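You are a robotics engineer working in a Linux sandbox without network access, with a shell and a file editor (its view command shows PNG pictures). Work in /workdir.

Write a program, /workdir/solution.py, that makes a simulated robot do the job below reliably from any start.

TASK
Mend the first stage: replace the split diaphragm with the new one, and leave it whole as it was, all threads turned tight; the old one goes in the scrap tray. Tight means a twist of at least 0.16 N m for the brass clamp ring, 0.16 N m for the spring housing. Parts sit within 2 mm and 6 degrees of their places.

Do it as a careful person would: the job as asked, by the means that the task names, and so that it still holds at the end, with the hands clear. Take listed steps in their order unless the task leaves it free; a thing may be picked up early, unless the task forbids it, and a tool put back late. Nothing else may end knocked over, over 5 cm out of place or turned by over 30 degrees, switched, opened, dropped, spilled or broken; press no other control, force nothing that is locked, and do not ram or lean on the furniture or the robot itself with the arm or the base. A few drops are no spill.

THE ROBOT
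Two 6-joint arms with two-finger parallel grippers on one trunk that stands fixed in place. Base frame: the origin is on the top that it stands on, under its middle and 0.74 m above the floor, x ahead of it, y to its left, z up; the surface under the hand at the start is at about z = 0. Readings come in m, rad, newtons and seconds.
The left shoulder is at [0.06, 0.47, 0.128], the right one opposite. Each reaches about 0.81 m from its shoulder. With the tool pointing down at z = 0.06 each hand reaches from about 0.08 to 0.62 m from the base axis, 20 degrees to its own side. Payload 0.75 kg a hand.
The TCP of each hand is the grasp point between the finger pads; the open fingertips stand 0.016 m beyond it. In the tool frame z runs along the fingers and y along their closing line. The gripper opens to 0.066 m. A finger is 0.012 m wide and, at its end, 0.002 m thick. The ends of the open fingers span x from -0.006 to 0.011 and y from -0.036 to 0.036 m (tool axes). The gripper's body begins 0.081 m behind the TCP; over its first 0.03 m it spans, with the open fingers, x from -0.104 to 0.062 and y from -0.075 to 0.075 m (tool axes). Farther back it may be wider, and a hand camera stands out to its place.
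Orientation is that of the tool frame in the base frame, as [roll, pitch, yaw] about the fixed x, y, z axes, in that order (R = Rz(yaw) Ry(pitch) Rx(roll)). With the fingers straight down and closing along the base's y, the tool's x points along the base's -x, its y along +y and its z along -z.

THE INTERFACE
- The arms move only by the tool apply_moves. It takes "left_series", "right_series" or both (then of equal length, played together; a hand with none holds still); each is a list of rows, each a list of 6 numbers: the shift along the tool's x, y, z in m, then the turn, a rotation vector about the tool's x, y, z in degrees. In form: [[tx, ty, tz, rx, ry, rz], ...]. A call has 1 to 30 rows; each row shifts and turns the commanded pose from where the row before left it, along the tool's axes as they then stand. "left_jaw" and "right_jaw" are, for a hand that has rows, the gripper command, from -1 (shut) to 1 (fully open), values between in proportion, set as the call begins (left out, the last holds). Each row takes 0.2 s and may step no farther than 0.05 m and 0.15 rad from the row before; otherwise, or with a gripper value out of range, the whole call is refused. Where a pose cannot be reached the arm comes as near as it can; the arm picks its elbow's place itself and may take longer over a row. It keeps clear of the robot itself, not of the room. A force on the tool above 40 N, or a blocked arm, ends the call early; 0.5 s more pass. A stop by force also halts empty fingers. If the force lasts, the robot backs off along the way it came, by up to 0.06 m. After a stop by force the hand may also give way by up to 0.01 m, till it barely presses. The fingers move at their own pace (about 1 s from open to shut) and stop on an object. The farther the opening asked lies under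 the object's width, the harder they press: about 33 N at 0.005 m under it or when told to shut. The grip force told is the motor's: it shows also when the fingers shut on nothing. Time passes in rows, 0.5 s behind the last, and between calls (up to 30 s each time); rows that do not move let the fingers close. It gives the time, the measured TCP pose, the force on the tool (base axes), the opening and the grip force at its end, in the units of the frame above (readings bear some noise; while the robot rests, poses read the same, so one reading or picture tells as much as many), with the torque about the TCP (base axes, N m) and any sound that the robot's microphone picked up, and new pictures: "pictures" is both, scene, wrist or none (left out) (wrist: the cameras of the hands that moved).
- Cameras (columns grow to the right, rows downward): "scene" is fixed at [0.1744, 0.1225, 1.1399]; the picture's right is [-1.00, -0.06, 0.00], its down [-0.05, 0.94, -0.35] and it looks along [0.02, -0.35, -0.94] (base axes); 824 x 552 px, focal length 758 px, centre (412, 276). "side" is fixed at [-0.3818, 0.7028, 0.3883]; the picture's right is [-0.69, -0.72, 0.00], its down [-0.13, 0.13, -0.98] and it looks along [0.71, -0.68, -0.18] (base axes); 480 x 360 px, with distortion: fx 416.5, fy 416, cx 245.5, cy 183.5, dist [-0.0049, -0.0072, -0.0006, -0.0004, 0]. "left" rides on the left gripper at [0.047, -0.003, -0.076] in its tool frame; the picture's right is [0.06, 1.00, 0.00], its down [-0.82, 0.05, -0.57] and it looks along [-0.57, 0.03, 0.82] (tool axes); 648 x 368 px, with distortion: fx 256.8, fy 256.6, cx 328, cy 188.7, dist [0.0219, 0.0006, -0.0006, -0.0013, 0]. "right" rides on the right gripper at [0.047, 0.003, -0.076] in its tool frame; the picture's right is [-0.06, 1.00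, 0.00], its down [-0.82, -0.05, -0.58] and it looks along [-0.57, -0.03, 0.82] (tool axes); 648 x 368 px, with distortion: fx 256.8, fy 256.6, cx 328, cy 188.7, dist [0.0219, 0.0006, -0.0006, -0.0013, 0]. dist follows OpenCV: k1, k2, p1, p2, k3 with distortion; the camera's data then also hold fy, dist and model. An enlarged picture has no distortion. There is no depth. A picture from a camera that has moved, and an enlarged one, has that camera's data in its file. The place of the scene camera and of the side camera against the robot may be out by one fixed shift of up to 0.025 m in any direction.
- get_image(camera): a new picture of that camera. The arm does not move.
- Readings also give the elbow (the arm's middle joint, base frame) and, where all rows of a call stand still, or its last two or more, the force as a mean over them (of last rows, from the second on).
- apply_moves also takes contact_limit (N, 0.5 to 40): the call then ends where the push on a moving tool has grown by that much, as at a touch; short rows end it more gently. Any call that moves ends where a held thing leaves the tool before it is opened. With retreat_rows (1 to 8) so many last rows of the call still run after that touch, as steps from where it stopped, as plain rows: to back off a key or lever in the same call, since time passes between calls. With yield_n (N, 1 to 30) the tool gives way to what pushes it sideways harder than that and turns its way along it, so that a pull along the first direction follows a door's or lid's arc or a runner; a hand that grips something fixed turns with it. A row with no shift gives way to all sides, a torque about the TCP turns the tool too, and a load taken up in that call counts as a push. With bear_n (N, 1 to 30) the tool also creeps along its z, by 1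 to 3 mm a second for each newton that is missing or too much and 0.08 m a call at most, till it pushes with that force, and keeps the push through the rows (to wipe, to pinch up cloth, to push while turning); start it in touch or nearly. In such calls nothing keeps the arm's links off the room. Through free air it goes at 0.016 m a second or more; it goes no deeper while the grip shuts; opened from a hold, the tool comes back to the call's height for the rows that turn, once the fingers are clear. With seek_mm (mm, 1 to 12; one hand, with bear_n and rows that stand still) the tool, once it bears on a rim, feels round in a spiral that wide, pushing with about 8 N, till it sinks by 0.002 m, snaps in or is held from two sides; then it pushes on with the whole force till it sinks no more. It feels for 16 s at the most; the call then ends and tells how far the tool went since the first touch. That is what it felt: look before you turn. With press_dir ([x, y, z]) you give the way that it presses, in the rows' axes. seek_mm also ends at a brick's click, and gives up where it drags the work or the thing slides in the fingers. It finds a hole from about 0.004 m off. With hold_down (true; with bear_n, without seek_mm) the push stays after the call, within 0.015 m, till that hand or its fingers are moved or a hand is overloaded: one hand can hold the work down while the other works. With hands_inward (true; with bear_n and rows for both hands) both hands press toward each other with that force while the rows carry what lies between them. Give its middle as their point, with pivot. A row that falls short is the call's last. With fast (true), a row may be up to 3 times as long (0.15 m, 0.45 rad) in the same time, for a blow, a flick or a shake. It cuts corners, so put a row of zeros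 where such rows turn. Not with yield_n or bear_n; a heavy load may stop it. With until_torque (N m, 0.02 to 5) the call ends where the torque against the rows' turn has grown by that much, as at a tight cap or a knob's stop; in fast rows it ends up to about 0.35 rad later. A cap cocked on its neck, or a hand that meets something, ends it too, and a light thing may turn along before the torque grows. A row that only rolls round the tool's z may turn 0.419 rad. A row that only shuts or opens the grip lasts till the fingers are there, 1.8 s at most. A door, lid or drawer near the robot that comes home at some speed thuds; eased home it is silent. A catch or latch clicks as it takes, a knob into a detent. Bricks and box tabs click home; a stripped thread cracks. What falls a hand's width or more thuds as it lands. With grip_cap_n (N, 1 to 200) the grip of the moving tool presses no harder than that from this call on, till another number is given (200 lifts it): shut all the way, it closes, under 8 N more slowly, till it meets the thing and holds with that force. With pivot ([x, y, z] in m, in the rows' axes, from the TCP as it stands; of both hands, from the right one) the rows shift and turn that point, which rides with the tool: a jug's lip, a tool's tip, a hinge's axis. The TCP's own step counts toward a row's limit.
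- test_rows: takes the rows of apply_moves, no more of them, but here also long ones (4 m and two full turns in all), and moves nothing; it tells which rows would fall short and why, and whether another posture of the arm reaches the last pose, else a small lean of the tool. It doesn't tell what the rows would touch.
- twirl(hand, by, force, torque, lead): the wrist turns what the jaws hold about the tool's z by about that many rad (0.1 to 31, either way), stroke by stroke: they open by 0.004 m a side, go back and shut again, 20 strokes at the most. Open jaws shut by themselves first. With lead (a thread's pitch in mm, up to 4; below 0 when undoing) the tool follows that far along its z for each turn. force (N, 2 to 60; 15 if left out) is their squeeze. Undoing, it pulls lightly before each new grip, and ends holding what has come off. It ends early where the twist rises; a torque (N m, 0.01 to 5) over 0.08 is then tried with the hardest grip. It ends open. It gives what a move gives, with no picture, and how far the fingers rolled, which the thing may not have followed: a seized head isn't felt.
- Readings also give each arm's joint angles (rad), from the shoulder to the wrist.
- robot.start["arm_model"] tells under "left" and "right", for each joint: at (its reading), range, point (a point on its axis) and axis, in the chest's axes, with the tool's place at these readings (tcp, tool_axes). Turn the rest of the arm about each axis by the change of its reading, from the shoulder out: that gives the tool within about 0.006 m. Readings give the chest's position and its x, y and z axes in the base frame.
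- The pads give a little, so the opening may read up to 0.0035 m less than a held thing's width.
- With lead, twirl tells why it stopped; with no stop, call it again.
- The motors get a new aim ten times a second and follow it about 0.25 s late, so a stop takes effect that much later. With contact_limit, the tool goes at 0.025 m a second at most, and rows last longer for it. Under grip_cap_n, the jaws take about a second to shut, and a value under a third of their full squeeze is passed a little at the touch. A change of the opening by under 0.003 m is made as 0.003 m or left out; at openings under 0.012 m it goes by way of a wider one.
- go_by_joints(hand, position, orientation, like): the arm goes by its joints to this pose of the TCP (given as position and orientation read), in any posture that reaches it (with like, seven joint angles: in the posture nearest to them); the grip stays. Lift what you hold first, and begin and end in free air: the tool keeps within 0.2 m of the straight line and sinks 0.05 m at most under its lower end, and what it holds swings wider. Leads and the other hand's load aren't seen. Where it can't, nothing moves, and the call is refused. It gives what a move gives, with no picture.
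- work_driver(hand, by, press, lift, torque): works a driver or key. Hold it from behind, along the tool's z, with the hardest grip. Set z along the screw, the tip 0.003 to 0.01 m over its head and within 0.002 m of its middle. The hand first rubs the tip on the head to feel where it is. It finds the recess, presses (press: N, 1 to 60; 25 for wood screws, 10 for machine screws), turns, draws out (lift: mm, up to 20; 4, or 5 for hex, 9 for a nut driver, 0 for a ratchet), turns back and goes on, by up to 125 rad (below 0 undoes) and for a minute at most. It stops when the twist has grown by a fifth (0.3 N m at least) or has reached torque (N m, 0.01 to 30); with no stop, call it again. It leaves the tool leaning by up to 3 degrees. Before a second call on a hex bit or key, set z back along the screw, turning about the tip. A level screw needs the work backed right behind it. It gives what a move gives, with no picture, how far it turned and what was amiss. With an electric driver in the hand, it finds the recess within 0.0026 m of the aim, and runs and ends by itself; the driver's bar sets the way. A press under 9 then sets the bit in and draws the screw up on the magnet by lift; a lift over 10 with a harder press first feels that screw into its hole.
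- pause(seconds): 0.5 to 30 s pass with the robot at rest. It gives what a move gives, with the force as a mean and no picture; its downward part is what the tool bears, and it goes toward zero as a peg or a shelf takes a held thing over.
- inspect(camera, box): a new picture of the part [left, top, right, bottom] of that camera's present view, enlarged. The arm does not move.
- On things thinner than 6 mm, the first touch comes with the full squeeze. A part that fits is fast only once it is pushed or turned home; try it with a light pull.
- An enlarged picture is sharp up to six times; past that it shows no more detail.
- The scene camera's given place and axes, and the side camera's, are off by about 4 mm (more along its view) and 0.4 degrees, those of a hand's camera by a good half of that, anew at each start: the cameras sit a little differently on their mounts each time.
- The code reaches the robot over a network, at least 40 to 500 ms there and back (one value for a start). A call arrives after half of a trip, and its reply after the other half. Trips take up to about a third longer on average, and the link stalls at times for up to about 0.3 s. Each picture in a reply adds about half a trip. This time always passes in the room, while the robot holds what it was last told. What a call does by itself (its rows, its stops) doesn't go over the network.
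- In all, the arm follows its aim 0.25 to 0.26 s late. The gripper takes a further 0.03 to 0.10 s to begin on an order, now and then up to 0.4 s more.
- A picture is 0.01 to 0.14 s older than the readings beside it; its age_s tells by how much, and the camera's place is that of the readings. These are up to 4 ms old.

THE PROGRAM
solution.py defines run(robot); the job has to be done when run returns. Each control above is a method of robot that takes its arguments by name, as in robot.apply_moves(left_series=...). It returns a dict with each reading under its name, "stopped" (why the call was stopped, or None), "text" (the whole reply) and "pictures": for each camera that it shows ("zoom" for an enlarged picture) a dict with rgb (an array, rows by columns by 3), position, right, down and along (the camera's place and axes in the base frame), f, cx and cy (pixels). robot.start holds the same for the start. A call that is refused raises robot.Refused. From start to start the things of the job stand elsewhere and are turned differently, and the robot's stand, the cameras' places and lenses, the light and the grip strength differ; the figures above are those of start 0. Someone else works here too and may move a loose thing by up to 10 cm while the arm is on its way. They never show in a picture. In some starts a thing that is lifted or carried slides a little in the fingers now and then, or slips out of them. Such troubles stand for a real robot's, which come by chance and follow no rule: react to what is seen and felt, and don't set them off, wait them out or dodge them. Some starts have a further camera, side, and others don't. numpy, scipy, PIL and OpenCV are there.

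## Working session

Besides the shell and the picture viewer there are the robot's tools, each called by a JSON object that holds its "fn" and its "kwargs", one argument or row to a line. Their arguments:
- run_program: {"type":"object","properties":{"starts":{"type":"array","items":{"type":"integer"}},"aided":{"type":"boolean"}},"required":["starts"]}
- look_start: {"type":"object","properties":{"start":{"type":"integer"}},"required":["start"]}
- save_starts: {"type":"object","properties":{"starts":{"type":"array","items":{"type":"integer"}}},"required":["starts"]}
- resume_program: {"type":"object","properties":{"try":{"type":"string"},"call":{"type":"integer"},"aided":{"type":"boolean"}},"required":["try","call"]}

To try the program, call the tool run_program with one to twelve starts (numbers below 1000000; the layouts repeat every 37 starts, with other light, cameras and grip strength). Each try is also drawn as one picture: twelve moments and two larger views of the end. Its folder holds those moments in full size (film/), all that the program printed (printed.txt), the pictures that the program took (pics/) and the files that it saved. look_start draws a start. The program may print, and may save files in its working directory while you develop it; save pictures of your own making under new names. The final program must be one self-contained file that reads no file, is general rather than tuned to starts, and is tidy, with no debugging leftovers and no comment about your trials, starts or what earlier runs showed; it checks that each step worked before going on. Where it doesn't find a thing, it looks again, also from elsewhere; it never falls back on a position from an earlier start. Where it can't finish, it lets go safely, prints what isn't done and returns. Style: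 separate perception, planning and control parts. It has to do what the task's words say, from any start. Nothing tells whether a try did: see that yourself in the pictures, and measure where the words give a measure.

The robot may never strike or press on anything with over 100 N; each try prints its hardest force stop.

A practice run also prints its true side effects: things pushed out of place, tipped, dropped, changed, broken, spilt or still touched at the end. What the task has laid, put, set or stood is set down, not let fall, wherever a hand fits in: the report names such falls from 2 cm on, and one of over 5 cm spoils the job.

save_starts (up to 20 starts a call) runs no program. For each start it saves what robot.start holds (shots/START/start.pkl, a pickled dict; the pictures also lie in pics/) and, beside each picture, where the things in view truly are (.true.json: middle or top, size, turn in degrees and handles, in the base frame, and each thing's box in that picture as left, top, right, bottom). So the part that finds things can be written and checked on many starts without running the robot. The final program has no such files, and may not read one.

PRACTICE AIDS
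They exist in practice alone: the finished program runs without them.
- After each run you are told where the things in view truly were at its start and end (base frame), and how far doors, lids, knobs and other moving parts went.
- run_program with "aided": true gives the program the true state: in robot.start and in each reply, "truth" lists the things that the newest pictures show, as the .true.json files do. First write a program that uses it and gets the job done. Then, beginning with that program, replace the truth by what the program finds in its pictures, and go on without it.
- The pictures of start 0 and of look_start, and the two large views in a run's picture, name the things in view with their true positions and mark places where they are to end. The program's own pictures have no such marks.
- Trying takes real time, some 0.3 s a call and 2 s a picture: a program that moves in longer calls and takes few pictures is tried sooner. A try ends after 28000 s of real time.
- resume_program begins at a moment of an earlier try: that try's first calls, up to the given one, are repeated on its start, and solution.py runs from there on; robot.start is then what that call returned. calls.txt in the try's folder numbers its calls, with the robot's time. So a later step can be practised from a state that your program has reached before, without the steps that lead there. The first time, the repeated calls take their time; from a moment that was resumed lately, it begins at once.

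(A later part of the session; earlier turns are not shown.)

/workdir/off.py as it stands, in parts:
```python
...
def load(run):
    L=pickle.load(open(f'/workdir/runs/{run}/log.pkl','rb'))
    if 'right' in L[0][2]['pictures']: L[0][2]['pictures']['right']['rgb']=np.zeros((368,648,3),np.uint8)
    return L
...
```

```bash
cd /workdir && cat src/e_job.py; cat src/z_dev.py; cat mk.sh e20.py e22.py; cat o.sh fails.sh
```

```text
# =============================================================================
# The job
# =============================================================================

SURE = 0.45  # share of a part's edges that have to be seen
LOOSELY = (2 * MM, 2 * MM, 1 * MM)


class Job:
    def __init__(self, robot):
        self.arm = Arm(robot)
        self.holder = self.tray = None
        self.stack = [OLD_DIAPHRAGM] + UPPER_PARTS   # what is on the body, from the bottom up
        self.places = {}       # of the parts that stand elsewhere
        self.spots = {}        # where parts are to be parked
        self.off_centre = {}   # where parts on the body were seen, from the middle of the holder's plate
        self.held = self.point = None   # the part in the hand, and its place in the tool frame

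    # ---- looking ----

    @property
    def top(self):
        return max([OLD_DIAPHRAGM.below] + [part.seat + part.height for part in self.stack])

    def holder_outline(self):
        corners = np.array([[1, 1, 0], [1, -1, 0], [-1, 1, 0], [-1, -1, 0]]) * np.r_[PLATE_HALF + 4 * MM, 0]
        return on_holder(self.holder, np.vstack([corners + PLATE_TOP * UP, ring_points(0.02, self.top, 8)[0]]))

    def survey(self):
        """Find the holder, the tray and the new diaphragm, and learn the arm's errors on the way."""
        arm, rig = self.arm, self.arm.rig
        arm.travel([0.27, -0.33, 0.27], 0.0, 0.25)
        view = arm.look()
        self.holder = spot_plate(view, arm.where(), 0.22)
        self.holder, share = calibrate(rig, self.holder, [view], spans=(0.08, 0.05, 0.03, 0.015))
        views = [arm.look(self.holder_outline())]
        self.holder, share = calibrate(rig, self.holder, views)
        for yaw, back, height in ((-1.7, 0.10, 0.2), (1.7, 0.04, 0.2), (0.0, 0.025, 0.175)):
            arm.travel(at_height(self.holder, height) - back * about_z(yaw)[:, 0], yaw, 0.0)
            views.append(arm.look(self.holder_outline()))
            self.holder, share = calibrate(rig, self.holder, views, spans=(0.06, 0.03, 0.015, 0.008))
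        arm.travel([at_height(self.holder[:2] + [-0.03, 0.05], 0.185), [0.21, self.holder[1] + 0.2, 0.17]], 0.0, 0.3)
        parking = arm.look()
        fingers = arm.look(arm.where() + np.array([[10, -40, 16], [-4, 40, 16]]) * MM @ arm.axes.T)
        self.holder, share = calibrate(rig, self.holder, views, fingers, spans=(0.03, 0.015, 0.008))
        view.place()
        parking.place()
        self.tray = spot_tray(parking, arm.where() + [0.08, 0.0, 0.0], 0.15)
        self.places[NEW_DIAPHRAGM] = spot_blue_disc(view, at_height(self.holder, BOARD_TOP), 0.3)
        for part in PARKING_ORDER:
            self.choose_spot(part)

    def choose_spot(self, part):
        arm = self.arm
        obstacles = fixed_obstacles(arm.chain, self.holder) + [Obstacle(self.tray[:2], 66 * MM, TRAY_RIM)]
        taken = {other: spot for other, spot in self.spots.items() if other is not part}
        for spot in parking_spots(arm.chain, self.holder, part, obstacles, taken):
            if arm.can_reach(at_height(spot, FINGERTIP + part.hold), radial_yaw(arm.chain, spot)):
                self.spots[part] = spot
                return
        raise Trouble("there is no room to put it down")

    def check_holder(self):
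        self.holder, count = follow_holder(self.arm.look(self.holder_outline()), self.holder)
        if count < 20:
            raise Trouble("the holder is not where it was")

    def sight(self, part, place, **doubts):
        found = fit_shape(self.arm.look(part.outline(place)), part.shape, place, **doubts)
        if found.share < SURE:
            raise Trouble("it is not to be seen where it should be")
        return found

    def sight_on_stack(self, part, **doubts):
        self.check_holder()
        others = [(BODY_SHAPE, at_height(self.holder, 0.0))]
        others += [(other.shape, at_height(self.holder, other.seat)) for other in self.stack if other is not part]
        found = self.sight(part, at_height(self.holder, part.seat), others=others, **doubts)
        self.off_centre[part] = found.place[:2] - self.holder[:2]
        return found

    def sight_in_hand(self):
        """See how the part hangs in the fingers; returns the hand's lean that would set it upright."""
        arm = self.arm
        guess = arm.where(self.point + 1.5 * MM * UP)
        found = self.sight(self.held, guess, doubt=2.5 * MM, sway=0.06, tilt=arm.tilt)
        self.point = arm.in_tool(found.place)
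        slant = (found.tilt - arm.tilt) @ arm.axes[:2, 1]
        return -slant if abs(slant) > 0.035 else 0.0

    # ---- handling ----

    def yaw_at(self, place):
        """The hand's turn: across the arm, but with its body kept away from what stands beyond the holder."""
        if place[0] > 0.245 and abs(place[1] - self.holder[1]) > 0.1:
            return np.copysign(np.pi / 2, place[1] - self.holder[1])
        return radial_yaw(self.arm.chain, place)

    def go_over(self, place, point, yaw, **options):
        """Carry a point of the tool high over everything, then down to the place."""
        arm = self.arm
        high = max(self.top, HOUSING.height) + 20 * MM
        now = arm.where(point)
        if norm(now[:2] - place[:2]) < 0.03:
            return arm.travel(place, yaw, point=point, **options)
        if now[2] < high - 5 * MM:
            arm.travel(at_height(now, high), point=point, rest=0)
        arm.travel([at_height(place, max(high, place[2])), place], yaw, point=point, **options)

    def hover(self, part, place):
        """Open fingers just over a part."""
        tips = np.r_[part.grip_point[:2], FINGERTIP]
        self.go_over(place + (part.height + 12 * MM) * UP, tips, self.yaw_at(place), lean=0.0, opening=FULL_OPENING)

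    def grip(self, part, place, leeway=None):
        arm = self.arm
        if leeway is None:
            leeway = np.array((0.6, 0.5, 1.0) if part.thread else (1.0, 0.5, 0.7)) * MM
            arm.travel(place + 8 * MM * UP, point=part.grip_point, pace=0.02, opening=part.width + 14 * MM)
        arm.approach(place, part.grip_point, leeway)
        along = arm.in_tool(place)[0]
        if part.thread:
            arm.relax(opening=0.0)
        arm.shut(part.width)
        self.held, self.point = part, np.array([along, 0.0, arm.in_tool(place)[2]])

    def regrip(self, roll, height):
        """Let go of a threaded part, which is at this height, turn the wrist back and take it anew."""
        arm, part = self.arm, self.held
        place = at_height(arm.where(self.point), height)
        arm.relax(opening=part.width + 12 * MM)
        self.held = None
        arm.roll(roll - arm.joints[5])
        if norm(arm.tilt) > 0.018:
            arm.travel([place + 7 * MM * UP, place + 4 * MM * UP], lean=0.0, point=part.grip_point)
        self.grip(part, self.sight(part, place, reach=3 * MM).place, np.array([0.7, 1.2, 1.5]) * MM)

    def let_go(self):
        arm, part = self.arm, self.held
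        arm.relax()
        arm.set_jaws(part.width + 14 * MM)
        self.held = None
        arm.lift(part.height - part.hold + 12 * MM)

    def unscrew(self):
        arm, part = self.arm, self.held
        turned = arm.joints[5]
        arm.roll(-0.3, pace=0.06)
        while True:
            angle = -ROLL_LIMIT - arm.joints[5]
            arm.roll(angle, -LEAD * angle, until_torque=0.3)
            turned -= arm.joints[5]
            if turned > part.full_turn + 0.3:
                before = arm.where(self.point)[2]
                arm.lift(3 * MM, free=False, rest=2)
                if arm.where(self.point)[2] - before > 2.4 * MM:
                    return
                arm.lift(before - arm.where(self.point)[2], free=False)
            if turned > part.full_turn + 15:
                raise Trouble("it does not come off its thread")
            self.regrip(ROLL_LIMIT, part.seat + min(LEAD * turned, part.thread))
            turned += arm.joints[5]

    def screw(self):
        arm, part = self.arm, self.held
        turned = -arm.joints[5]
        while True:
            angle = ROLL_LIMIT - arm.joints[5]
            stopped = arm.roll(angle, -LEAD * angle, pace=0.2, until_torque=0.25)
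            turned += arm.joints[5]
            if stopped:
                break
            if turned > part.full_turn + 10:
                raise Trouble("it does not get tight")
            self.regrip(-ROLL_LIMIT, part.seat + max(part.thread - LEAD * turned, 0.0))
            turned -= arm.joints[5]
        if turned < part.full_turn - 3:
            raise Trouble("it sticks on its thread")

    def pick(self, part):
        arm = self.arm
        if part in self.stack:
            self.hover(part, at_height(self.holder, part.seat))
            place = at_height(self.sight_on_stack(part).place, part.seat)
        else:
            self.hover(part, self.places[part])
            place = self.sight(part, self.places[part]).place
        self.grip(part, place)
        if part in self.stack and part.thread:
            self.unscrew()
        start = arm.where(self.point)
        arm.lift(12 * MM, pace=0.004)
        if part in self.stack:
            self.stack.remove(part)
            arm.travel(at_height(start, part.below + 15 * MM), point=self.point, pace=0.015)
        self.places.pop(part, None)

    def set_down(self, place):
        arm, part = self.arm, self.held
        self.go_over(place + 25 * MM * UP, self.point, self.yaw_at(place))
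        lean = self.sight_in_hand()
        arm.travel(place + 5 * MM * UP, lean=lean, point=self.point, pace=0.01)
        arm.press(arm.where(self.point) - 10 * MM * UP, self.point, LOOSELY)
        self.places[part] = arm.where(self.point)
        self.let_go()
        arm.set_jaws(FULL_OPENING)
        self.sight(part, self.places[part])

    def insert(self):
        arm, part = self.arm, self.held
        self.go_over(at_height(self.holder, part.below + 20 * MM), self.point, self.yaw_at(self.holder))
        self.check_holder()
        lean = self.sight_in_hand()
        axis = self.holder[:2] + self.off_centre[CENTRED_BY.get(part, CLAMP_RING)]
        if lean or part.below > part.entry + 10 * MM:
            arm.travel([at_height(axis, part.below + 15 * MM), at_height(axis, part.entry + 15 * MM)], lean=lean, point=self.point, pace=0.02)
        arm.approach(at_height(axis, part.entry + 3 * MM), self.point, np.array([0.45, 0.45, 2.5]) * MM)
        arm.press(at_height(axis, part.seat - 3 * MM), self.point)
        if arm.where(self.point)[2] > part.seat + part.thread + 1.5 * MM:
            raise Trouble("it does not go down to its seat")
        if part.thread:
            if lean or norm(self.point - part.grip_point) > 1.8 * MM:
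                self.regrip(arm.joints[5], part.seat + part.thread)
            self.screw()
        self.let_go()
        self.stack.append(part)
        arm.set_jaws(FULL_OPENING)
        self.sight_on_stack(part, doubt=1.5 * MM, sway=0.05)

    # ---- the steps ----

    def take_off(self, part):
        self.pick(part)
        if part is OLD_DIAPHRAGM:
            self.set_down(at_height(self.tray, TRAY_FLOOR) - [0.01, 0.0, 0.0])
        else:
            self.set_down(at_height(self.spots[part], 0.0))

    def put_on(self, part):
        self.pick(part)
        self.insert()

    def stages(self):
        return ([(self.survey,)] + [(self.take_off, part) for part in self.stack_order()[::-1]]
                + [(self.put_on, part) for part in [NEW_DIAPHRAGM] + UPPER_PARTS])

    def stack_order(self):
        return [OLD_DIAPHRAGM] + UPPER_PARTS


import pickle, contextlib, traceback, base64, zlib, sys, io
np.set_printoptions(precision=3, suppress=True, linewidth=200)
STATE=None
PARTS={p.name:p for p in [OLD_DIAPHRAGM,NEW_DIAPHRAGM]+UPPER_PARTS}
NAMES={'split diaphragm':['split diaphragm'],'new diaphragm':['new diaphragm'],'thrust ring':['white thrust ring'],'clamp ring':['brass clamp ring'],'spring pad':['black spring pad'],'spring with its guide':['main spring','red spring guide'],'spring housing':['spring housing']}
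def chain_names():
    f=sys._getframe(2); out=[]
    while f:
        n=f.f_code.co_name
        if n in('main','go_on','run'): break
        if not n.startswith(('_','<')) and n not in('g','shift','wrapped'): out.append(n)
        f=f.f_back
    return '.'.join(out[::-1][-3:])
class Log:
    def __init__(self, robot):
        self._r=robot; self.start=robot.start; self.Refused=robot.Refused; self.log=[('start',{},self._strip(robot.start))]; self.n=0; self.truth={}; self._tr(robot.start); self.job=None; self.pending=None; self.fits=[]
    def _tr(self,r):
        for t in r.get('truth',[]) or []:
            o=self.truth.get(t['name']); self.truth[t['name']]=t
            if o and 'centre' in t and t['name'] not in sum(NAMES.values(),[]) and (norm(np.array(o['centre'])-t['centre'])>0.0025 or abs(o.get('yaw',0)-t.get('yaw',0))>3): print(f"!! #{self.n} MOVED {t['name']} {o['centre']} {o.get('yaw')} -> {t['centre']} {t.get('yaw')}")
    def _strip(self,r):
        d={k:v for k,v in r.items() if k!='pictures'}
        d['pictures']={c:{k:v for k,v in p.items() if k!='rgb'} for c,p in (r.get('pictures') or {}).items()}
        return d
    def __getattr__(self,name):
        f=getattr(self._r,name)
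        def g(**k):
            r=f(**k); self.n+=1; self._tr(r)
            d=self._strip(r); d['by']=chain_names()
            if self.job is not None: d['rig']=self.job.arm.rig.errors.copy()
            self.log.append((name,k,d))
            for c,p in (r.get('pictures') or {}).items(): cv2.imwrite(f'c{self.n:03d}_{c}.png',p['rgb'][:,:,::-1])
            if name=='apply_moves' and self.job is not None:
                a=self.job.arm; a._note(r); tell(self.job,d['by'])
            return r
        return g
    def save(self): pickle.dump(self.log,open('log.pkl','wb')); pickle.dump(self.fits,open('fits.pkl','wb'))
def extra(r):
    return ' | '.join(l for l in r['text'].split('\n') if not l.startswith(('left_','right_','chest','time_s','right joints','truth')))[:300]
def tell(job,tag):
    a=job.arm; r=a.reading; rv=np.degrees(turn_vector(a.axes@pointing_down(a.yaw).T)); point=job.point if job.held else (0,0,FINGERTIP)
    print(f"#{a.robot.n} {tag} t={r['time_s']:.0f} {'p' if job.held else 'tips'}={(a.where(point)*1e3).round(1)} tilt={rv[:2].round(1)} j6={a.joints[5]:.2f} F={[round(f) for f in r['right_contact_force']]} Tz={r['right_torque'][2]} w={r['right_gripper_width']*1e3:.1f} {extra(r)}")
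def truth_of(r,names):
    now={t['name']:t for t in r.log[-1][2].get('truth',[])}
    return ' ; '.join(f"{n.split()[0]} {[round(v*1e3) for v in now[n]['centre'][:2]+now[n]['foot_top_z'][:1]]} y{now[n]['yaw']:.0f} t{now[n]['tilt']}" for n in names if n in now)
LOG=None
def spy(name,show):
    f=globals()[name]
    def wrapped(*a,**k):
        out=f(*a,**k); show(out,*a,**k); return out
    globals()[name]=wrapped
def show_fit(f,view,shape,guess,**k):
    fr=sys._getframe(2); part=None
    while fr and part is None: part=fr.f_locals.get('part'); fr=fr.f_back
    by=chain_names()
    LOG.fits.append(dict(n=LOG.n,part=part.name,by=by,guess=guess,k={a:b for a,b in k.items() if a!='others'},place=f.place,tilt=f.tilt,share=f.share,holder=LOG.job.holder,stack=[p.name for p in LOG.job.stack]))
    print(f"  #{LOG.n} fit {by} {part.name[:12]} d={((f.place-guess)*1e3).round(1)} at {(f.place*1e3).round(1)} tilt={np.degrees(f.tilt).round(1)} share={f.share:.2f} | {truth_of(LOG,NAMES[part.name]+['first stage body'])}")
spy('fit_shape',show_fit)
spy('follow_holder',lambda o,*a,**k: print(f'  #{LOG.n} holder {(o[0][:2]*1e3).round(1)} {o[0][2]:.3f} n={o[1]}'))
spy('calibrate',lambda o,rig,*a,**k: print(f'  #{LOG.n} calibrate {(o[0][:2]*1e3).round(1)} share={o[1]:.2f} {(rig.errors*1e3).round(1)}'))
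spy('spot_rectangle',lambda o,*a,**k: print(f'  #{LOG.n} rectangle {o[0]} {o[1]:.2f}'))
spy('spot_blue_disc',lambda o,*a,**k: print(f'  #{LOG.n} blue {o}'))
class Pk(pickle.Pickler):
    def persistent_id(self,o): return o.name if isinstance(o,Part) else None
class Un(pickle.Unpickler):
    def persistent_load(self,n): return PARTS[n]
def MARK(job,what,**k):
    a=job.arm; r=a.robot
    d=dict(job={n:v for n,v in vars(job).items() if n!='arm'},arm={n:v for n,v in vars(a).items() if n not in('robot','chain','rig')},errors=a.rig.errors,start=r.log[0][2],n=r.n,stage=job.stage,what=what,k=k,truth=r.truth)
    d['arm']['reading']=r._strip(a.reading)
    with open(f'state_{r.n:03d}.pkl','wb') as f: Pk(f).dump(d)
    print(f'== mark {r.n} {what} stage {job.stage}')
def restore(r):
    d=Un(io.BytesIO(zlib.decompress(base64.b64decode(STATE)))).load()
    s=dict(d['start']); s['pictures']={'right':dict(s['pictures']['right'],rgb=np.zeros((368,648,3),np.uint8))}
    r.start=s; r.log=[('start',{},d['start'])]+[('old',{},{})]*d['n']; r.n=d['n']; r.truth=d['truth']
    job=Job(r); vars(job).update(d['job']); vars(job.arm).update(d['arm']); job.arm.rig.errors=d['errors']; r.job=job
    return job,d
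def go_on(job,first,last=99):
    for i,(f,*args) in enumerate(job.stages()):
        if first<=i<=last:
            job.stage=i; MARK(job,'stage'); f(*args)
    job.stage=min(last,i)+1; MARK(job,'stage')
def run(robot):
    global LOG
    with open('out.txt','w',buffering=1) as f, contextlib.redirect_stdout(f):
        r=LOG=Log(robot)
        try: main(r)
        except Exception:
            traceback.print_exc(file=f)
            with contextlib.suppress(Exception): MARK(r.job,'failed'); r.get_image(camera='right'); print([t for t in r.log[-1][2].get('truth',[]) if t['name'] in sum(NAMES.values(),[])])
        finally: r.save()
#!/bin/bash
# mk.sh eNN.py [runs/xxx/state_NNN.pkl]
cat src/[a-e]_*.py src/z_dev.py $1 > solution.py
if [ -n "$2" ]; then python3 -c "
import base64,zlib,sys
print('STATE=%r'%base64.b64encode(zlib.compress(open('$2','rb').read())).decode())" >> solution.py; fi
python3 -c "import ast;ast.parse(open('solution.py').read())"
def main(r):
    job=Job(r); r.job=job; go_on(job,0)
def main(r):
    job,d=restore(r); go_on(job,d['stage'])
#!/bin/bash
d=${D:-$(ls -td runs/*/ | head -1)}; echo $d; grep -v "^  File\|^    " $d/out.txt | sed 's/stopped in row/STOP row/; s/(right hand)//; s/; the commanded pose.*//' | cut -c1-${W:-165}
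#!/bin/bash
# fails.sh RUN N : last N lines before the traceback of each failed start
for d in runs/$1_start*; do if grep -q Traceback $d/out.txt; then echo "--- $d"; grep -v "^  File\|^    \|^\[{" $d/out.txt | sed 's/stopped in row/STOP row/; s/(right hand)//; s/; the commanded pose.*//' | grep -B${2:-3} -A1 Traceback | grep -v Traceback | cut -c1-${W:-170}; fi; done
```

```bash
cd /workdir; ls runs | tail -30
```

```text
014_start1
014_start9
015_start0
015_start1
015_start2
016_start0
016_start1
016_start2
017_start2
018_start2
019_start2
020_start0
021_start0
021_start1
021_start2
021_start3
021_start4
021_start5
022_start10
022_start11
022_start12
022_start13
022_start14
022_start15
022_start2
022_start4
022_start6
022_start7
022_start8
022_start9
```

```bash
cd /workdir && for s in 2 15; do D=$(ls -d runs/022_start$s runs/022_start${s}_* 2>/dev/null | head -1); echo $D; grep -v "^  File\|^    \|^\[{" $D/out.txt | tail -24 | cut -c1-200; done
```

```text
runs/022_start2
#199 hover.go_over.travel t=300 tips=[ 307.4 -530.8   43.9] tilt=[ 0.8 -0.8] j6=1.39 F=[0, 0, 5] Tz=0.01 w=65.9 
  #200 fit put_on.pick.sight new diaphrag d=[-3.9  2.5  0.1] at [ 304.4 -527.2   17.1] tilt=[-0.1  0.1] share=0.85 | new [299, -526, 17] y-57 t0 ; first [275, -310, 0] y-82 t0
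#201 pick.grip.travel t=303 tips=[ 304.9 -530.9   32.7] tilt=[ 0.  -0.1] j6=1.41 F=[1, -1, 4] Tz=0.01 w=21.6 
#202 grip.approach.step t=304 tips=[ 304.4 -531.3   29.5] tilt=[0.1 0.3] j6=1.41 F=[-4, 1, 3] Tz=-0.05 w=21.6 
#203 grip.approach.step t=306 tips=[ 304.1 -530.6   26.5] tilt=[ 0. -0.] j6=1.41 F=[1, -2, 4] Tz=0.0 w=21.6 
#204 grip.approach.step t=307 tips=[ 305.1 -530.7   24.2] tilt=[ 0.  -0.1] j6=1.41 F=[0, 1, 6] Tz=-0.05 w=21.6 
#205 grip.approach.step t=308 tips=[ 303.  -531.3   24.2] tilt=[0.1 0.3] j6=1.41 F=[1, 1, -1] Tz=-0.06 w=21.6 
#206 grip.approach.step t=309 tips=[ 304.3 -529.9   24.2] tilt=[0.  0.1] j6=1.42 F=[0, -1, 4] Tz=0.0 w=21.6 
#207 grip.approach.step t=310 tips=[ 304.1 -530.9   23.9] tilt=[0.  0.1] j6=1.41 F=[0, 1, 4] Tz=-0.08 w=21.6 
#208 grip.shut.set_jaws t=312 tips=[ 304.  -531.3   23.7] tilt=[0.  0.1] j6=1.41 F=[2, 1, 4] Tz=-0.01 w=7.3 
#209 put_on.pick.lift t=314 p=[ 305.  -528.4   30.4] tilt=[0. 0.] j6=1.41 F=[1, 0, -7] Tz=0.05 w=7.3 
#210 insert.go_over.travel t=315 p=[ 303.8 -529.6  110.2] tilt=[-0.4 -0.5] j6=1.42 F=[1, 0, -7] Tz=-0.02 w=7.3 
#211 insert.go_over.travel t=319 p=[ 283.8 -311.6  110.8] tilt=[-0.4 -0.1] j6=0.10 F=[-6, -6, -1] Tz=-0.04 w=7.3 
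  #212 holder [ 282.  -312.6] 1.721 n=62
  #213 fit insert.sight_in_hand.sight new diaphrag d=[-0.1 -0.   1.7] at [ 284.1 -311.9  111.3] tilt=[ 0.3 -0.1] share=0.71 | new [277, -310, 111] y68 t0 ; first [275, -310, 0] y-82 t0
#214 insert.approach.step t=321 p=[ 281.9 -312.2  102.3] tilt=[-0.1 -0.5] j6=0.10 F=[3, 2, 4] Tz=-0.02 w=7.3 
#215 insert.approach.step t=323 p=[ 282.4 -313.    98.2] tilt=[ 0.1 -0.8] j6=0.10 F=[0, 1, 4] Tz=-0.06 w=7.3 
#216 insert.approach.step t=324 p=[ 281.5 -312.5   94.4] tilt=[ 0.1 -0.8] j6=0.10 F=[0, 0, 5] Tz=0.01 w=7.3 
#217 insert.press.step t=326 p=[ 282.5 -313.2   91.3] tilt=[-0.1 -0.4] j6=0.09 F=[-3, -1, 2] Tz=-0.05 w=7.3 
#218 insert.press.step t=327 p=[ 282.6 -312.7   89.4] tilt=[-0.3 -0.3] j6=0.10 F=[-5, -4, 0] Tz=0.01 w=7.3 
#219 insert.press.step t=328 p=[ 282.6 -312.1   88.4] tilt=[-0.1 -0.5] j6=0.10 F=[4, 3, 10] Tz=0.04 w=7.3 
Traceback (most recent call last):
<run_path>.Trouble: it does not go down to its seat
== mark 219 failed stage 7
runs/022_start15
#325 grip.approach.step t=484 tips=[ 171.6 -185.8   15.4] tilt=[0.  0.2] j6=-0.04 F=[0, -1, 4] Tz=0.09 w=23.7 
#326 grip.approach.step t=486 tips=[ 171.9 -186.1   12.9] tilt=[-0.2  0.3] j6=-0.04 F=[-1, -3, 3] Tz=0.02 w=23.7 
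#327 grip.approach.step t=487 tips=[ 173.8 -186.1   10.1] tilt=[0.2 0.2] j6=-0.05 F=[0, 2, 4] Tz=0.03 w=23.7 
#328 grip.approach.step t=488 tips=[ 171.4 -185.6    9.7] tilt=[0.1 0.2] j6=-0.04 F=[0, 2, 4] Tz=0.05 w=23.7 
#329 grip.approach.step t=489 tips=[ 173.3 -186.7    9.7] tilt=[0.1 0.2] j6=-0.04 F=[-1, 2, 2] Tz=-0.02 w=23.7 
#330 grip.approach.step t=491 tips=[ 171.7 -186.4    9.4] tilt=[0.  0.2] j6=-0.04 F=[1, 0, 4] Tz=0.05 w=23.7 
#331 grip.shut.set_jaws t=492 tips=[ 171.3 -186.5    8.8] tilt=[-0.   0.2] j6=-0.04 F=[0, -2, 5] Tz=-0.02 w=8.8 
#332 put_on.pick.lift t=493 p=[ 169.3 -189.2   11.7] tilt=[-0.   0.5] j6=-0.04 F=[0, -1, -7] Tz=-0.02 w=8.8 
#333 insert.go_over.travel t=495 p=[ 168.  -189.2  120.3] tilt=[-0.2  0. ] j6=-0.03 F=[1, -1, -7] Tz=-0.04 w=8.8 
#334 insert.go_over.travel t=498 p=[ 291.1 -323.4  122.1] tilt=[ 0.9 -0.3] j6=-0.05 F=[-8, -4, -3] Tz=-0.02 w=8.8 
  #335 holder [ 287.  -325.8] 1.801 n=65
  #336 fit insert.sight_in_hand.sight spring pad d=[-0.  -0.2  1.5] at [ 291.4 -323.2  122. ] tilt=[ 0.8 -0.6] share=0.75 | black [289, -325, 122] y-80 t1 ; first [284, -328, 0] y-77 t0
#337 insert.approach.step t=500 p=[ 288.7 -326.   114.2] tilt=[ 0.8 -0.1] j6=-0.05 F=[7, 5, 3] Tz=0.0 w=8.8 
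#338 insert.approach.step t=502 p=[ 287.2 -325.6  107.5] tilt=[ 1.  -0.4] j6=-0.05 F=[6, 2, 3] Tz=0.04 w=8.8 
#339 insert.approach.step t=503 p=[ 287.5 -325.1  106.1] tilt=[ 1.1 -0.7] j6=-0.05 F=[3, 2, 4] Tz=-0.03 w=8.8 
#340 insert.approach.step t=505 p=[ 288.2 -326.   103.4] tilt=[ 1.3 -0.9] j6=-0.05 F=[2, 3, 4] Tz=-0.03 w=8.8 
#341 insert.approach.step t=506 p=[ 287.7 -325.6  103.1] tilt=[ 1.2 -0.8] j6=-0.05 F=[3, 0, 5] Tz=0.01 w=8.8 
#342 insert.press.step t=507 p=[ 287.6 -325.8  101.9] tilt=[ 1.1 -0.6] j6=-0.05 F=[-5, -3, 0] Tz=0.0 w=8.8 
#343 insert.press.step t=508 p=[ 287.1 -325.8   99.7] tilt=[ 1.2 -0.7] j6=-0.05 F=[4, 1, 4] Tz=0.05 w=8.8 
#344 insert.press.step t=510 p=[ 287.7 -325.5   97.3] tilt=[ 1.1 -0.6] j6=-0.05 F=[-4, -2, 1] Tz=-0.02 w=8.8 
#345 insert.press.step t=511 p=[ 288.4 -325.    96.3] tilt=[ 1.2 -0.8] j6=-0.05 F=[5, 2, 12] Tz=0.04 w=8.8 
Traceback (most recent call last):
<run_path>.Trouble: it does not go down to its seat
== mark 345 failed stage 10
```

```bash
cd /workdir && python3 - <<'E'
import pickle,numpy as np
for run,ns in (('022_start2',range(212,222)),('022_start15',range(335,348))):
    L=pickle.load(open(f'runs/{run}/log.pkl','rb'))
    for n in ns:
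        if n>=len(L): break
        name,k,d=L[n]
        tr=d.get('truth') or []
        s=' ; '.join(f"{t['name']} {t['centre']} {t.get('foot_top_z')} t{t.get('tilt')}" for t in tr if any(w in t['name'] for w in('new dia','body','pad','clamp')))
        print(run,n,name,s[:330])
E
cat ev.py; cat lag.py
```

```text
022_start2 212 inspect first stage body [0.275, -0.31, 0.045] [0.0, 0.09] t0 ; new diaphragm [0.277, -0.31, 0.117] [0.111, 0.124] t0
022_start2 213 inspect first stage body [0.275, -0.31, 0.045] [0.0, 0.09] t0 ; new diaphragm [0.277, -0.31, 0.117] [0.111, 0.124] t0
022_start2 214 apply_moves first stage body [0.275, -0.31, 0.045] [0.0, 0.09] t0 ; new diaphragm [0.275, -0.31, 0.109] [0.102, 0.115] t1
022_start2 215 apply_moves first stage body [0.275, -0.31, 0.045] [0.0, 0.09] t0 ; new diaphragm [0.275, -0.311, 0.104] [0.098, 0.111] t1
022_start2 216 apply_moves first stage body [0.275, -0.31, 0.045] [0.0, 0.09] t0 ; new diaphragm [0.275, -0.311, 0.101] [0.094, 0.107] t1
022_start2 217 apply_moves first stage body [0.275, -0.31, 0.045] [0.0, 0.09] t0 ; new diaphragm [0.276, -0.311, 0.097] [0.091, 0.104] t1
022_start2 218 apply_moves first stage body [0.275, -0.31, 0.045] [0.0, 0.09] t0 ; new diaphragm [0.276, -0.311, 0.096] [0.089, 0.102] t1
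022_start2 219 apply_moves first stage body [0.275, -0.31, 0.045] [0.0, 0.09] t0 ; new diaphragm [0.276, -0.31, 0.095] [0.088, 0.102] t2
022_start2 220 get_image first stage body [0.275, -0.31, 0.045] [0.0, 0.09] t0 ; new diaphragm [0.276, -0.31, 0.095] [0.088, 0.102] t2 ; black spring pad [0.145, -0.19, 0.009] [0.0, 0.018] t0 ; brass clamp ring [0.185, -0.149, 0.009] [0.0, 0.018] t0
022_start15 335 inspect first stage body [0.284, -0.328, 0.045] [0.0, 0.09] t0 ; new diaphragm [0.285, -0.328, 0.091] [0.085, 0.098] t0 ; black spring pad [0.289, -0.325, 0.131] [0.122, 0.14] t1 ; brass clamp ring [0.284, -0.328, 0.091] [0.082, 0.1] t0
022_start15 336 inspect first stage body [0.284, -0.328, 0.045] [0.0, 0.09] t0 ; new diaphragm [0.285, -0.328, 0.091] [0.085, 0.098] t0 ; black spring pad [0.289, -0.325, 0.131] [0.122, 0.14] t1 ; brass clamp ring [0.284, -0.328, 0.091] [0.082, 0.1] t0
022_start15 337 apply_moves first stage body [0.284, -0.328, 0.045] [0.0, 0.09] t0 ; new diaphragm [0.285, -0.328, 0.091] [0.085, 0.098] t0 ; black spring pad [0.286, -0.328, 0.123] [0.114, 0.132] t1 ; brass clamp ring [0.284, -0.328, 0.091] [0.082, 0.1] t0
022_start15 338 apply_moves first stage body [0.284, -0.328, 0.045] [0.0, 0.09] t0 ; new diaphragm [0.285, -0.328, 0.091] [0.085, 0.098] t0 ; black spring pad [0.285, -0.327, 0.117] [0.107, 0.126] t1 ; brass clamp ring [0.284, -0.328, 0.091] [0.082, 0.1] t0
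022_start15 339 apply_moves first stage body [0.284, -0.328, 0.045] [0.0, 0.09] t0 ; new diaphragm [0.285, -0.328, 0.091] [0.085, 0.098] t0 ; black spring pad [0.285, -0.327, 0.115] [0.106, 0.124] t1 ; brass clamp ring [0.284, -0.328, 0.091] [0.082, 0.1] t0
022_start15 340 apply_moves first stage body [0.284, -0.328, 0.045] [0.0, 0.09] t0 ; new diaphragm [0.285, -0.328, 0.091] [0.085, 0.098] t0 ; black spring pad [0.286, -0.328, 0.112] [0.103, 0.122] t2 ; brass clamp ring [0.284, -0.328, 0.091] [0.082, 0.1] t0
022_start15 341 apply_moves first stage body [0.284, -0.328, 0.045] [0.0, 0.09] t0 ; new diaphragm [0.285, -0.328, 0.091] [0.085, 0.098] t0 ; black spring pad [0.285, -0.328, 0.112] [0.103, 0.121] t2 ; brass clamp ring [0.284, -0.328, 0.091] [0.082, 0.1] t0
022_start15 342 apply_moves first stage body [0.284, -0.328, 0.045] [0.0, 0.09] t0 ; new diaphragm [0.285, -0.328, 0.091] [0.085, 0.098] t0 ; black spring pad [0.285, -0.328, 0.111] [0.102, 0.12] t1 ; brass clamp ring [0.284, -0.328, 0.091] [0.082, 0.1] t0
022_start15 343 apply_moves first stage body [0.284, -0.328, 0.045] [0.0, 0.09] t0 ; new diaphragm [0.285, -0.328, 0.091] [0.085, 0.098] t0 ; black spring pad [0.285, -0.328, 0.109] [0.099, 0.118] t1 ; brass clamp ring [0.284, -0.328, 0.091] [0.082, 0.1] t0
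022_start15 344 apply_moves first stage body [0.284, -0.328, 0.045] [0.0, 0.09] t0 ; new diaphragm [0.285, -0.328, 0.091] [0.085, 0.098] t0 ; black spring pad [0.285, -0.327, 0.106] [0.097, 0.116] t1 ; brass clamp ring [0.284, -0.328, 0.091] [0.082, 0.1] t0
022_start15 345 apply_moves first stage body [0.284, -0.328, 0.045] [0.0, 0.09] t0 ; new diaphragm [0.285, -0.327, 0.091] [0.085, 0.098] t0 ; black spring pad [0.286, -0.327, 0.105] [0.096, 0.115] t1 ; brass clamp ring [0.284, -0.328, 0.091] [0.082, 0.1] t0
022_start15 346 get_image first stage body [0.284, -0.328, 0.045] [0.0, 0.09] t0 ; new diaphragm [0.285, -0.327, 0.091] [0.085, 0.098] t0 ; black spring pad [0.286, -0.327, 0.105] [0.096, 0.115] t1 ; brass clamp ring [0.284, -0.328, 0.091] [0.082, 0.1] t0
from off import *
# slides and drops of held parts, by the truth
NAMES=['split diaphragm','new diaphragm','white thrust ring','brass clamp ring','black spring pad','main spring','red spring guide','spring housing']
for d in sorted(sum([glob.glob(f'runs/{a}*') for a in sys.argv[1:]],[])):
    out=[]
    for f in pickle.load(open(d+'/fits.pkl','rb')):
        if 'in_hand' in f['by']:
            dz=(f['place']-f['guess'])*1e3-[0,0,1.5]; t=np.degrees(f['tilt']-f['k']['tilt'])
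            if norm(dz)>1.6 or norm(t)>2 or f['share']<0.55: out.append(f"#{f['n']} {f['part'][:10]} {dz.round(1)} t{t.round(1)} s{f['share']:.2f}")
    out+=[l.split(' ')[0]+' DROP' for l in open(d+'/out.txt') if 'left the tool' in l]
    print(d[5:],'; '.join(out))
from off import *
def commands(L):
    ch=Chain(L[0][2]); pos,ax=read_pose(L[0][2]); q=np.array(L[0][2]['right_joint angles'])[Chain.MOVING]; c=ch.inverse(pos,ax,q); out={}
    for i,(n,k,d) in enumerate(L):
        if n!='apply_moves': continue
        for r in k['right_series']:
            pos=pos+ax@np.array(r[:3]); ax=ax@turn(np.radians(r[3:]))
        ang=np.array(d['right_joint angles'])[Chain.MOVING]; tcp,axes=read_pose(d)
        half=turn(turn_vector(ch.forward(ang)[1]@axes.T)/2)@axes; q=ch.inverse(tcp,half,ang)
        if d['stopped']: pos,ax=ch.forward(q)
        c=ch.inverse(pos,ax,q); tau=ch.jacobian(q).T@np.r_[d['right_contact_force'],d['right_torque']]
        out[i]=(c,q,tau,d['by'],np.array(d['right_contact_force']))
    return out
if __name__=='__main__':
    L=load(sys.argv[1]); C=commands(L); prev=None
    np.set_printoptions(precision=1,formatter={'float':lambda v:'%6.1f'%v})
    for i,(c,q,tau,by,F) in C.items():
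        if prev is not None and int(sys.argv[2])<=i<=int(sys.argv[3]): print(i,by[-14:].ljust(14),'dc',(c-prev[0])[:5]*1e3,'dq',(q-prev[1])[:5]*1e3,'lag',(c-q)[:5]*1e3,'tau',tau[:5]*10)
        prev=(c,q)
```

```bash
cd /workdir && grep -v "^  File\|^    \|^\[{" runs/022_start13/out.txt | tail -22 | cut -c1-230; python3 - <<'E'
import pickle,numpy as np
L=pickle.load(open(f'runs/022_start13/log.pkl','rb'))
for n in range(403,411):
    if n>=len(L): break
    name,k,d=L[n]
    tr=d.get('truth') or []
    s=' ; '.join(f"{t['name']} {t['centre']} {t.get('foot_top_z')} t{t.get('tilt')}" for t in tr if any(w in t['name'] for w in('housing',)))
    print(n,name,len(k.get('right_series',[])),d['time_s'],d['right_grasp_force'],s[:330])
E
python3 ev.py 021 022
```

```text
#392 insert.let_go.lift t=552 tips=[ 285.  -354.5  150.1] tilt=[ 0.9 -0.4] j6=0.03 F=[0, 1, -6] Tz=-0.02 w=32.5 
#393 put_on.insert.set_jaws t=553 tips=[ 284.9 -354.5  151.6] tilt=[ 0.7 -0.3] j6=0.03 F=[-1, -1, -6] Tz=-0.03 w=65.5 
  #394 holder [ 277.  -357.7] 1.544 n=71
  #395 fit insert.sight_on_stack.sight spring with  d=[ 1.2  1.4 -0. ] at [ 278.2 -356.3  102. ] tilt=[-0.9  1.6] share=0.79 | main [265, -348, 101] y-90 t1 ; red [265, -347, 124] y-90 t1 ; first [263, -349, 0] y-90 t0
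== mark 395 stage stage 12
#396 hover.go_over.travel t=555 tips=[ 284.1 -354.6  158.2] tilt=[-0.   0.1] j6=0.04 F=[-7, -5, -4] Tz=-0.01 w=65.5 
#397 hover.go_over.travel t=559 tips=[ 154.5 -102.4   82.9] tilt=[-0.4 -0.6] j6=0.08 F=[1, 2, 4] Tz=-0.01 w=65.5 
  #398 fit put_on.pick.sight spring housi d=[-0.1 -0.1 -0.2] at [160.3 -99.1  -0.6] tilt=[ 0.  -0.2] share=0.91 | spring [141, -94, 0] y-170 t0 ; first [263, -349, 0] y-90 t0
#399 pick.grip.travel t=561 tips=[160.1 -97.1  19.4] tilt=[0.  0.2] j6=0.05 F=[1, 2, 5] Tz=0.05 w=61.6 
#400 grip.approach.step t=562 tips=[160.4 -97.6  15.3] tilt=[-0.1  0.3] j6=0.05 F=[0, 1, 4] Tz=0.01 w=61.6 
#401 grip.approach.step t=563 tips=[160.8 -97.5  13.3] tilt=[-0.   0.3] j6=0.04 F=[1, 3, 4] Tz=0.04 w=61.6 
#402 grip.approach.step t=564 tips=[161.3 -98.4  12.4] tilt=[-0.1  0.3] j6=0.04 F=[0, 4, 4] Tz=0.01 w=61.6 
#403 grip.approach.step t=565 tips=[161.1 -98.7  12.1] tilt=[-0.1  0.3] j6=0.04 F=[0, 0, 3] Tz=0.04 w=61.6 
#404 grip.approach.step t=566 tips=[160.3 -98.6  12.2] tilt=[-0.2  0.4] j6=0.04 F=[-1, -3, 2] Tz=0.07 w=61.6 
#405 pick.grip.relax t=568 tips=[160.1 -99.   12.2] tilt=[-0.3  0.4] j6=0.04 F=[-1, -3, 0] Tz=-0.08 w=47.6 
#406 put_on.pick.lift t=570 p=[ 159.3 -101.     7.5] tilt=[-1.2  0.7] j6=0.04 F=[1, 1, -8] Tz=0.06 w=47.6 
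#407 insert.go_over.travel t=571 p=[ 156.1 -104.3  157.9] tilt=[ 0.1 -0.1] j6=0.05 F=[0, 0, -7] Tz=-0.03 w=49.0 
#408 insert.go_over.travel t=572 p=[ 156.  -104.4  162. ] tilt=[ 0.6 -0.3] j6=0.11 F=[0, 0, 0] Tz=-0.04 w=0.0 heard: thud | stopped in row 1 (right hand): the held thing left the tool; the commanded pose is now the measured one
#409 insert.go_over.travel t=573 p=[ 156.  -104.4  162. ] tilt=[ 0.6 -0.3] j6=0.11 F=[1, -1, 1] Tz=-0.02 w=0.0 
Traceback (most recent call last):
<run_path>.Dropped: it slipped out of the fingers
== mark 409 failed stage 12
403 apply_moves 2 565.4 0.0 spring housing [0.141, -0.094, 0.036] [0.0, 0.071] t0
404 apply_moves 2 566.5 0.1 spring housing [0.141, -0.094, 0.036] [0.0, 0.071] t0
405 apply_moves 1 567.9 32.0 spring housing [0.14, -0.094, 0.036] [0.0, 0.072] t0
406 apply_moves 5 569.6 31.4 spring housing [0.14, -0.095, 0.044] [0.008, 0.08] t1
407 apply_moves 5 571.3 0.3 spring housing [0.137, -0.1, 0.172] [0.133, 0.211] t6
408 apply_moves 14 572.5 22.6 spring housing [0.143, 0.084, 0.023] [-0.015, 0.062] t105
409 apply_moves 1 573.3 23.5 spring housing [0.143, 0.084, 0.023] [-0.015, 0.062] t105
021_start0 #140 clamp ring [-0.1  0.5 -1.6] t[-0.2  0.2] s0.73; #388 spring hou [ 0.2 -0.1 -1.9] t[ 0.3 -0.2] s0.85; #393 spring hou [ 0.1 -0.1 -1.8] t[ 0.2 -0.2] s0.82
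021_start1 #98 spring pad [ 0.7  0.2 -1.9] t[-0.4  0.7] s0.61; #165 thrust rin [-1.  -1.3 -0.5] t[0.3 0.2] s0.79; #247 thrust rin [ 0.3  0.  -1.6] t[-0.2 -0.1] s0.58; #403 spring hou [-0.1  0.1 -1.7] t[-0.3 -0.2] s0.80
021_start2 #242 thrust rin [ 0.6 -0.6 -1.4] t[ 0.1 -0. ] s0.82; #247 thrust rin [-0.5 -0.6 -1.5] t[ 0.1 -0.1] s0.55
021_start3 #248 thrust rin [ 0.4  0.2 -1.2] t[0.1 0. ] s0.52; #336 spring pad [ 0.  -0.1 -3.2] t[ 0.1 -0.5] s0.77; #363 spring wit [-0.6 -1.  -1.2] t[0.1 0.2] s0.74; #368 spring wit [-0.4 -0.7 -1.7] t[-0. -0.] s0.77; #399 spring hou [-0.3 -0.5 -1.7] t[ 0.  -0.2] s0.76
021_start4 #54 spring hou [ 0.3 -4.7 -0.4] t[-0.6 -0. ] s0.30
021_start5 #108 spring pad [ 0.1  0.7 -1.5] t[ 1.7 -0.6] s0.80; #166 thrust rin [-0.6 -0.3 -0.5] t[ 0.4 -0. ] s0.52; #216 new diaphr [ 0.9  0.4 -1.4] t[-0.1  0.2] s0.69; #282 clamp ring [-0.7 -1.6 -1.2] t[0.3 0. ] s0.78; #287 clamp ring [-1.5 -1.  -1. ] t[ 0.1 -0.3] s0.65; #342 spring pad [-0.5 -0.4 -2.1] t[ 0.3 -0.1] s0.50; #367 spring wit [-0.7 -1.5 -0.9] t[-0.5  0.2] s0.73; #402 spring hou [-0.1 -0.9 -1.8] t[ 0.3 -0.3] s0.83; #407 spring hou [-0.9 -0.5 -1.9] t[-0.1  0. ] s0.71
022_start10 
022_start11 
022_start12 #170 thrust rin [ 0.5 -0.5  0.1] t[ 0.7 -1.9] s0.74
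022_start13 #408 DROP
022_start14 
022_start15 
022_start2 
022_start4 #84 spring wit [ 0.3 -0.4 -2.5] t[-0.7  0.2] s0.82
022_start6 
022_start7 
022_start8 #387 spring hou [1.5 0.8 0. ] t[ 0.3 -0.9] s0.83
022_start9 Traceback (most recent call last):
  File "<stdin>", line 8, in <module>
KeyError: 'time_s'
```

```bash
cd /workdir && ls runs/022_start13 | grep -v "^c[0-9]\|^state" ; ls runs/022_start13/film | head -20; cat runs/022_start13/printed.txt | tail -5 | cut -c1-600
```

```text
calls.txt
film
film.png
fits.pkl
log.pkl
out.txt
pics
printed.txt
solution.py
00_0s.png
01_25s.png
02_51s.png
03_85s.png
04_110s.png
05_137s.png
06_172s.png
07_218s.png
08_272s.png
09_383s.png
10_479s.png
11_574s.png
```

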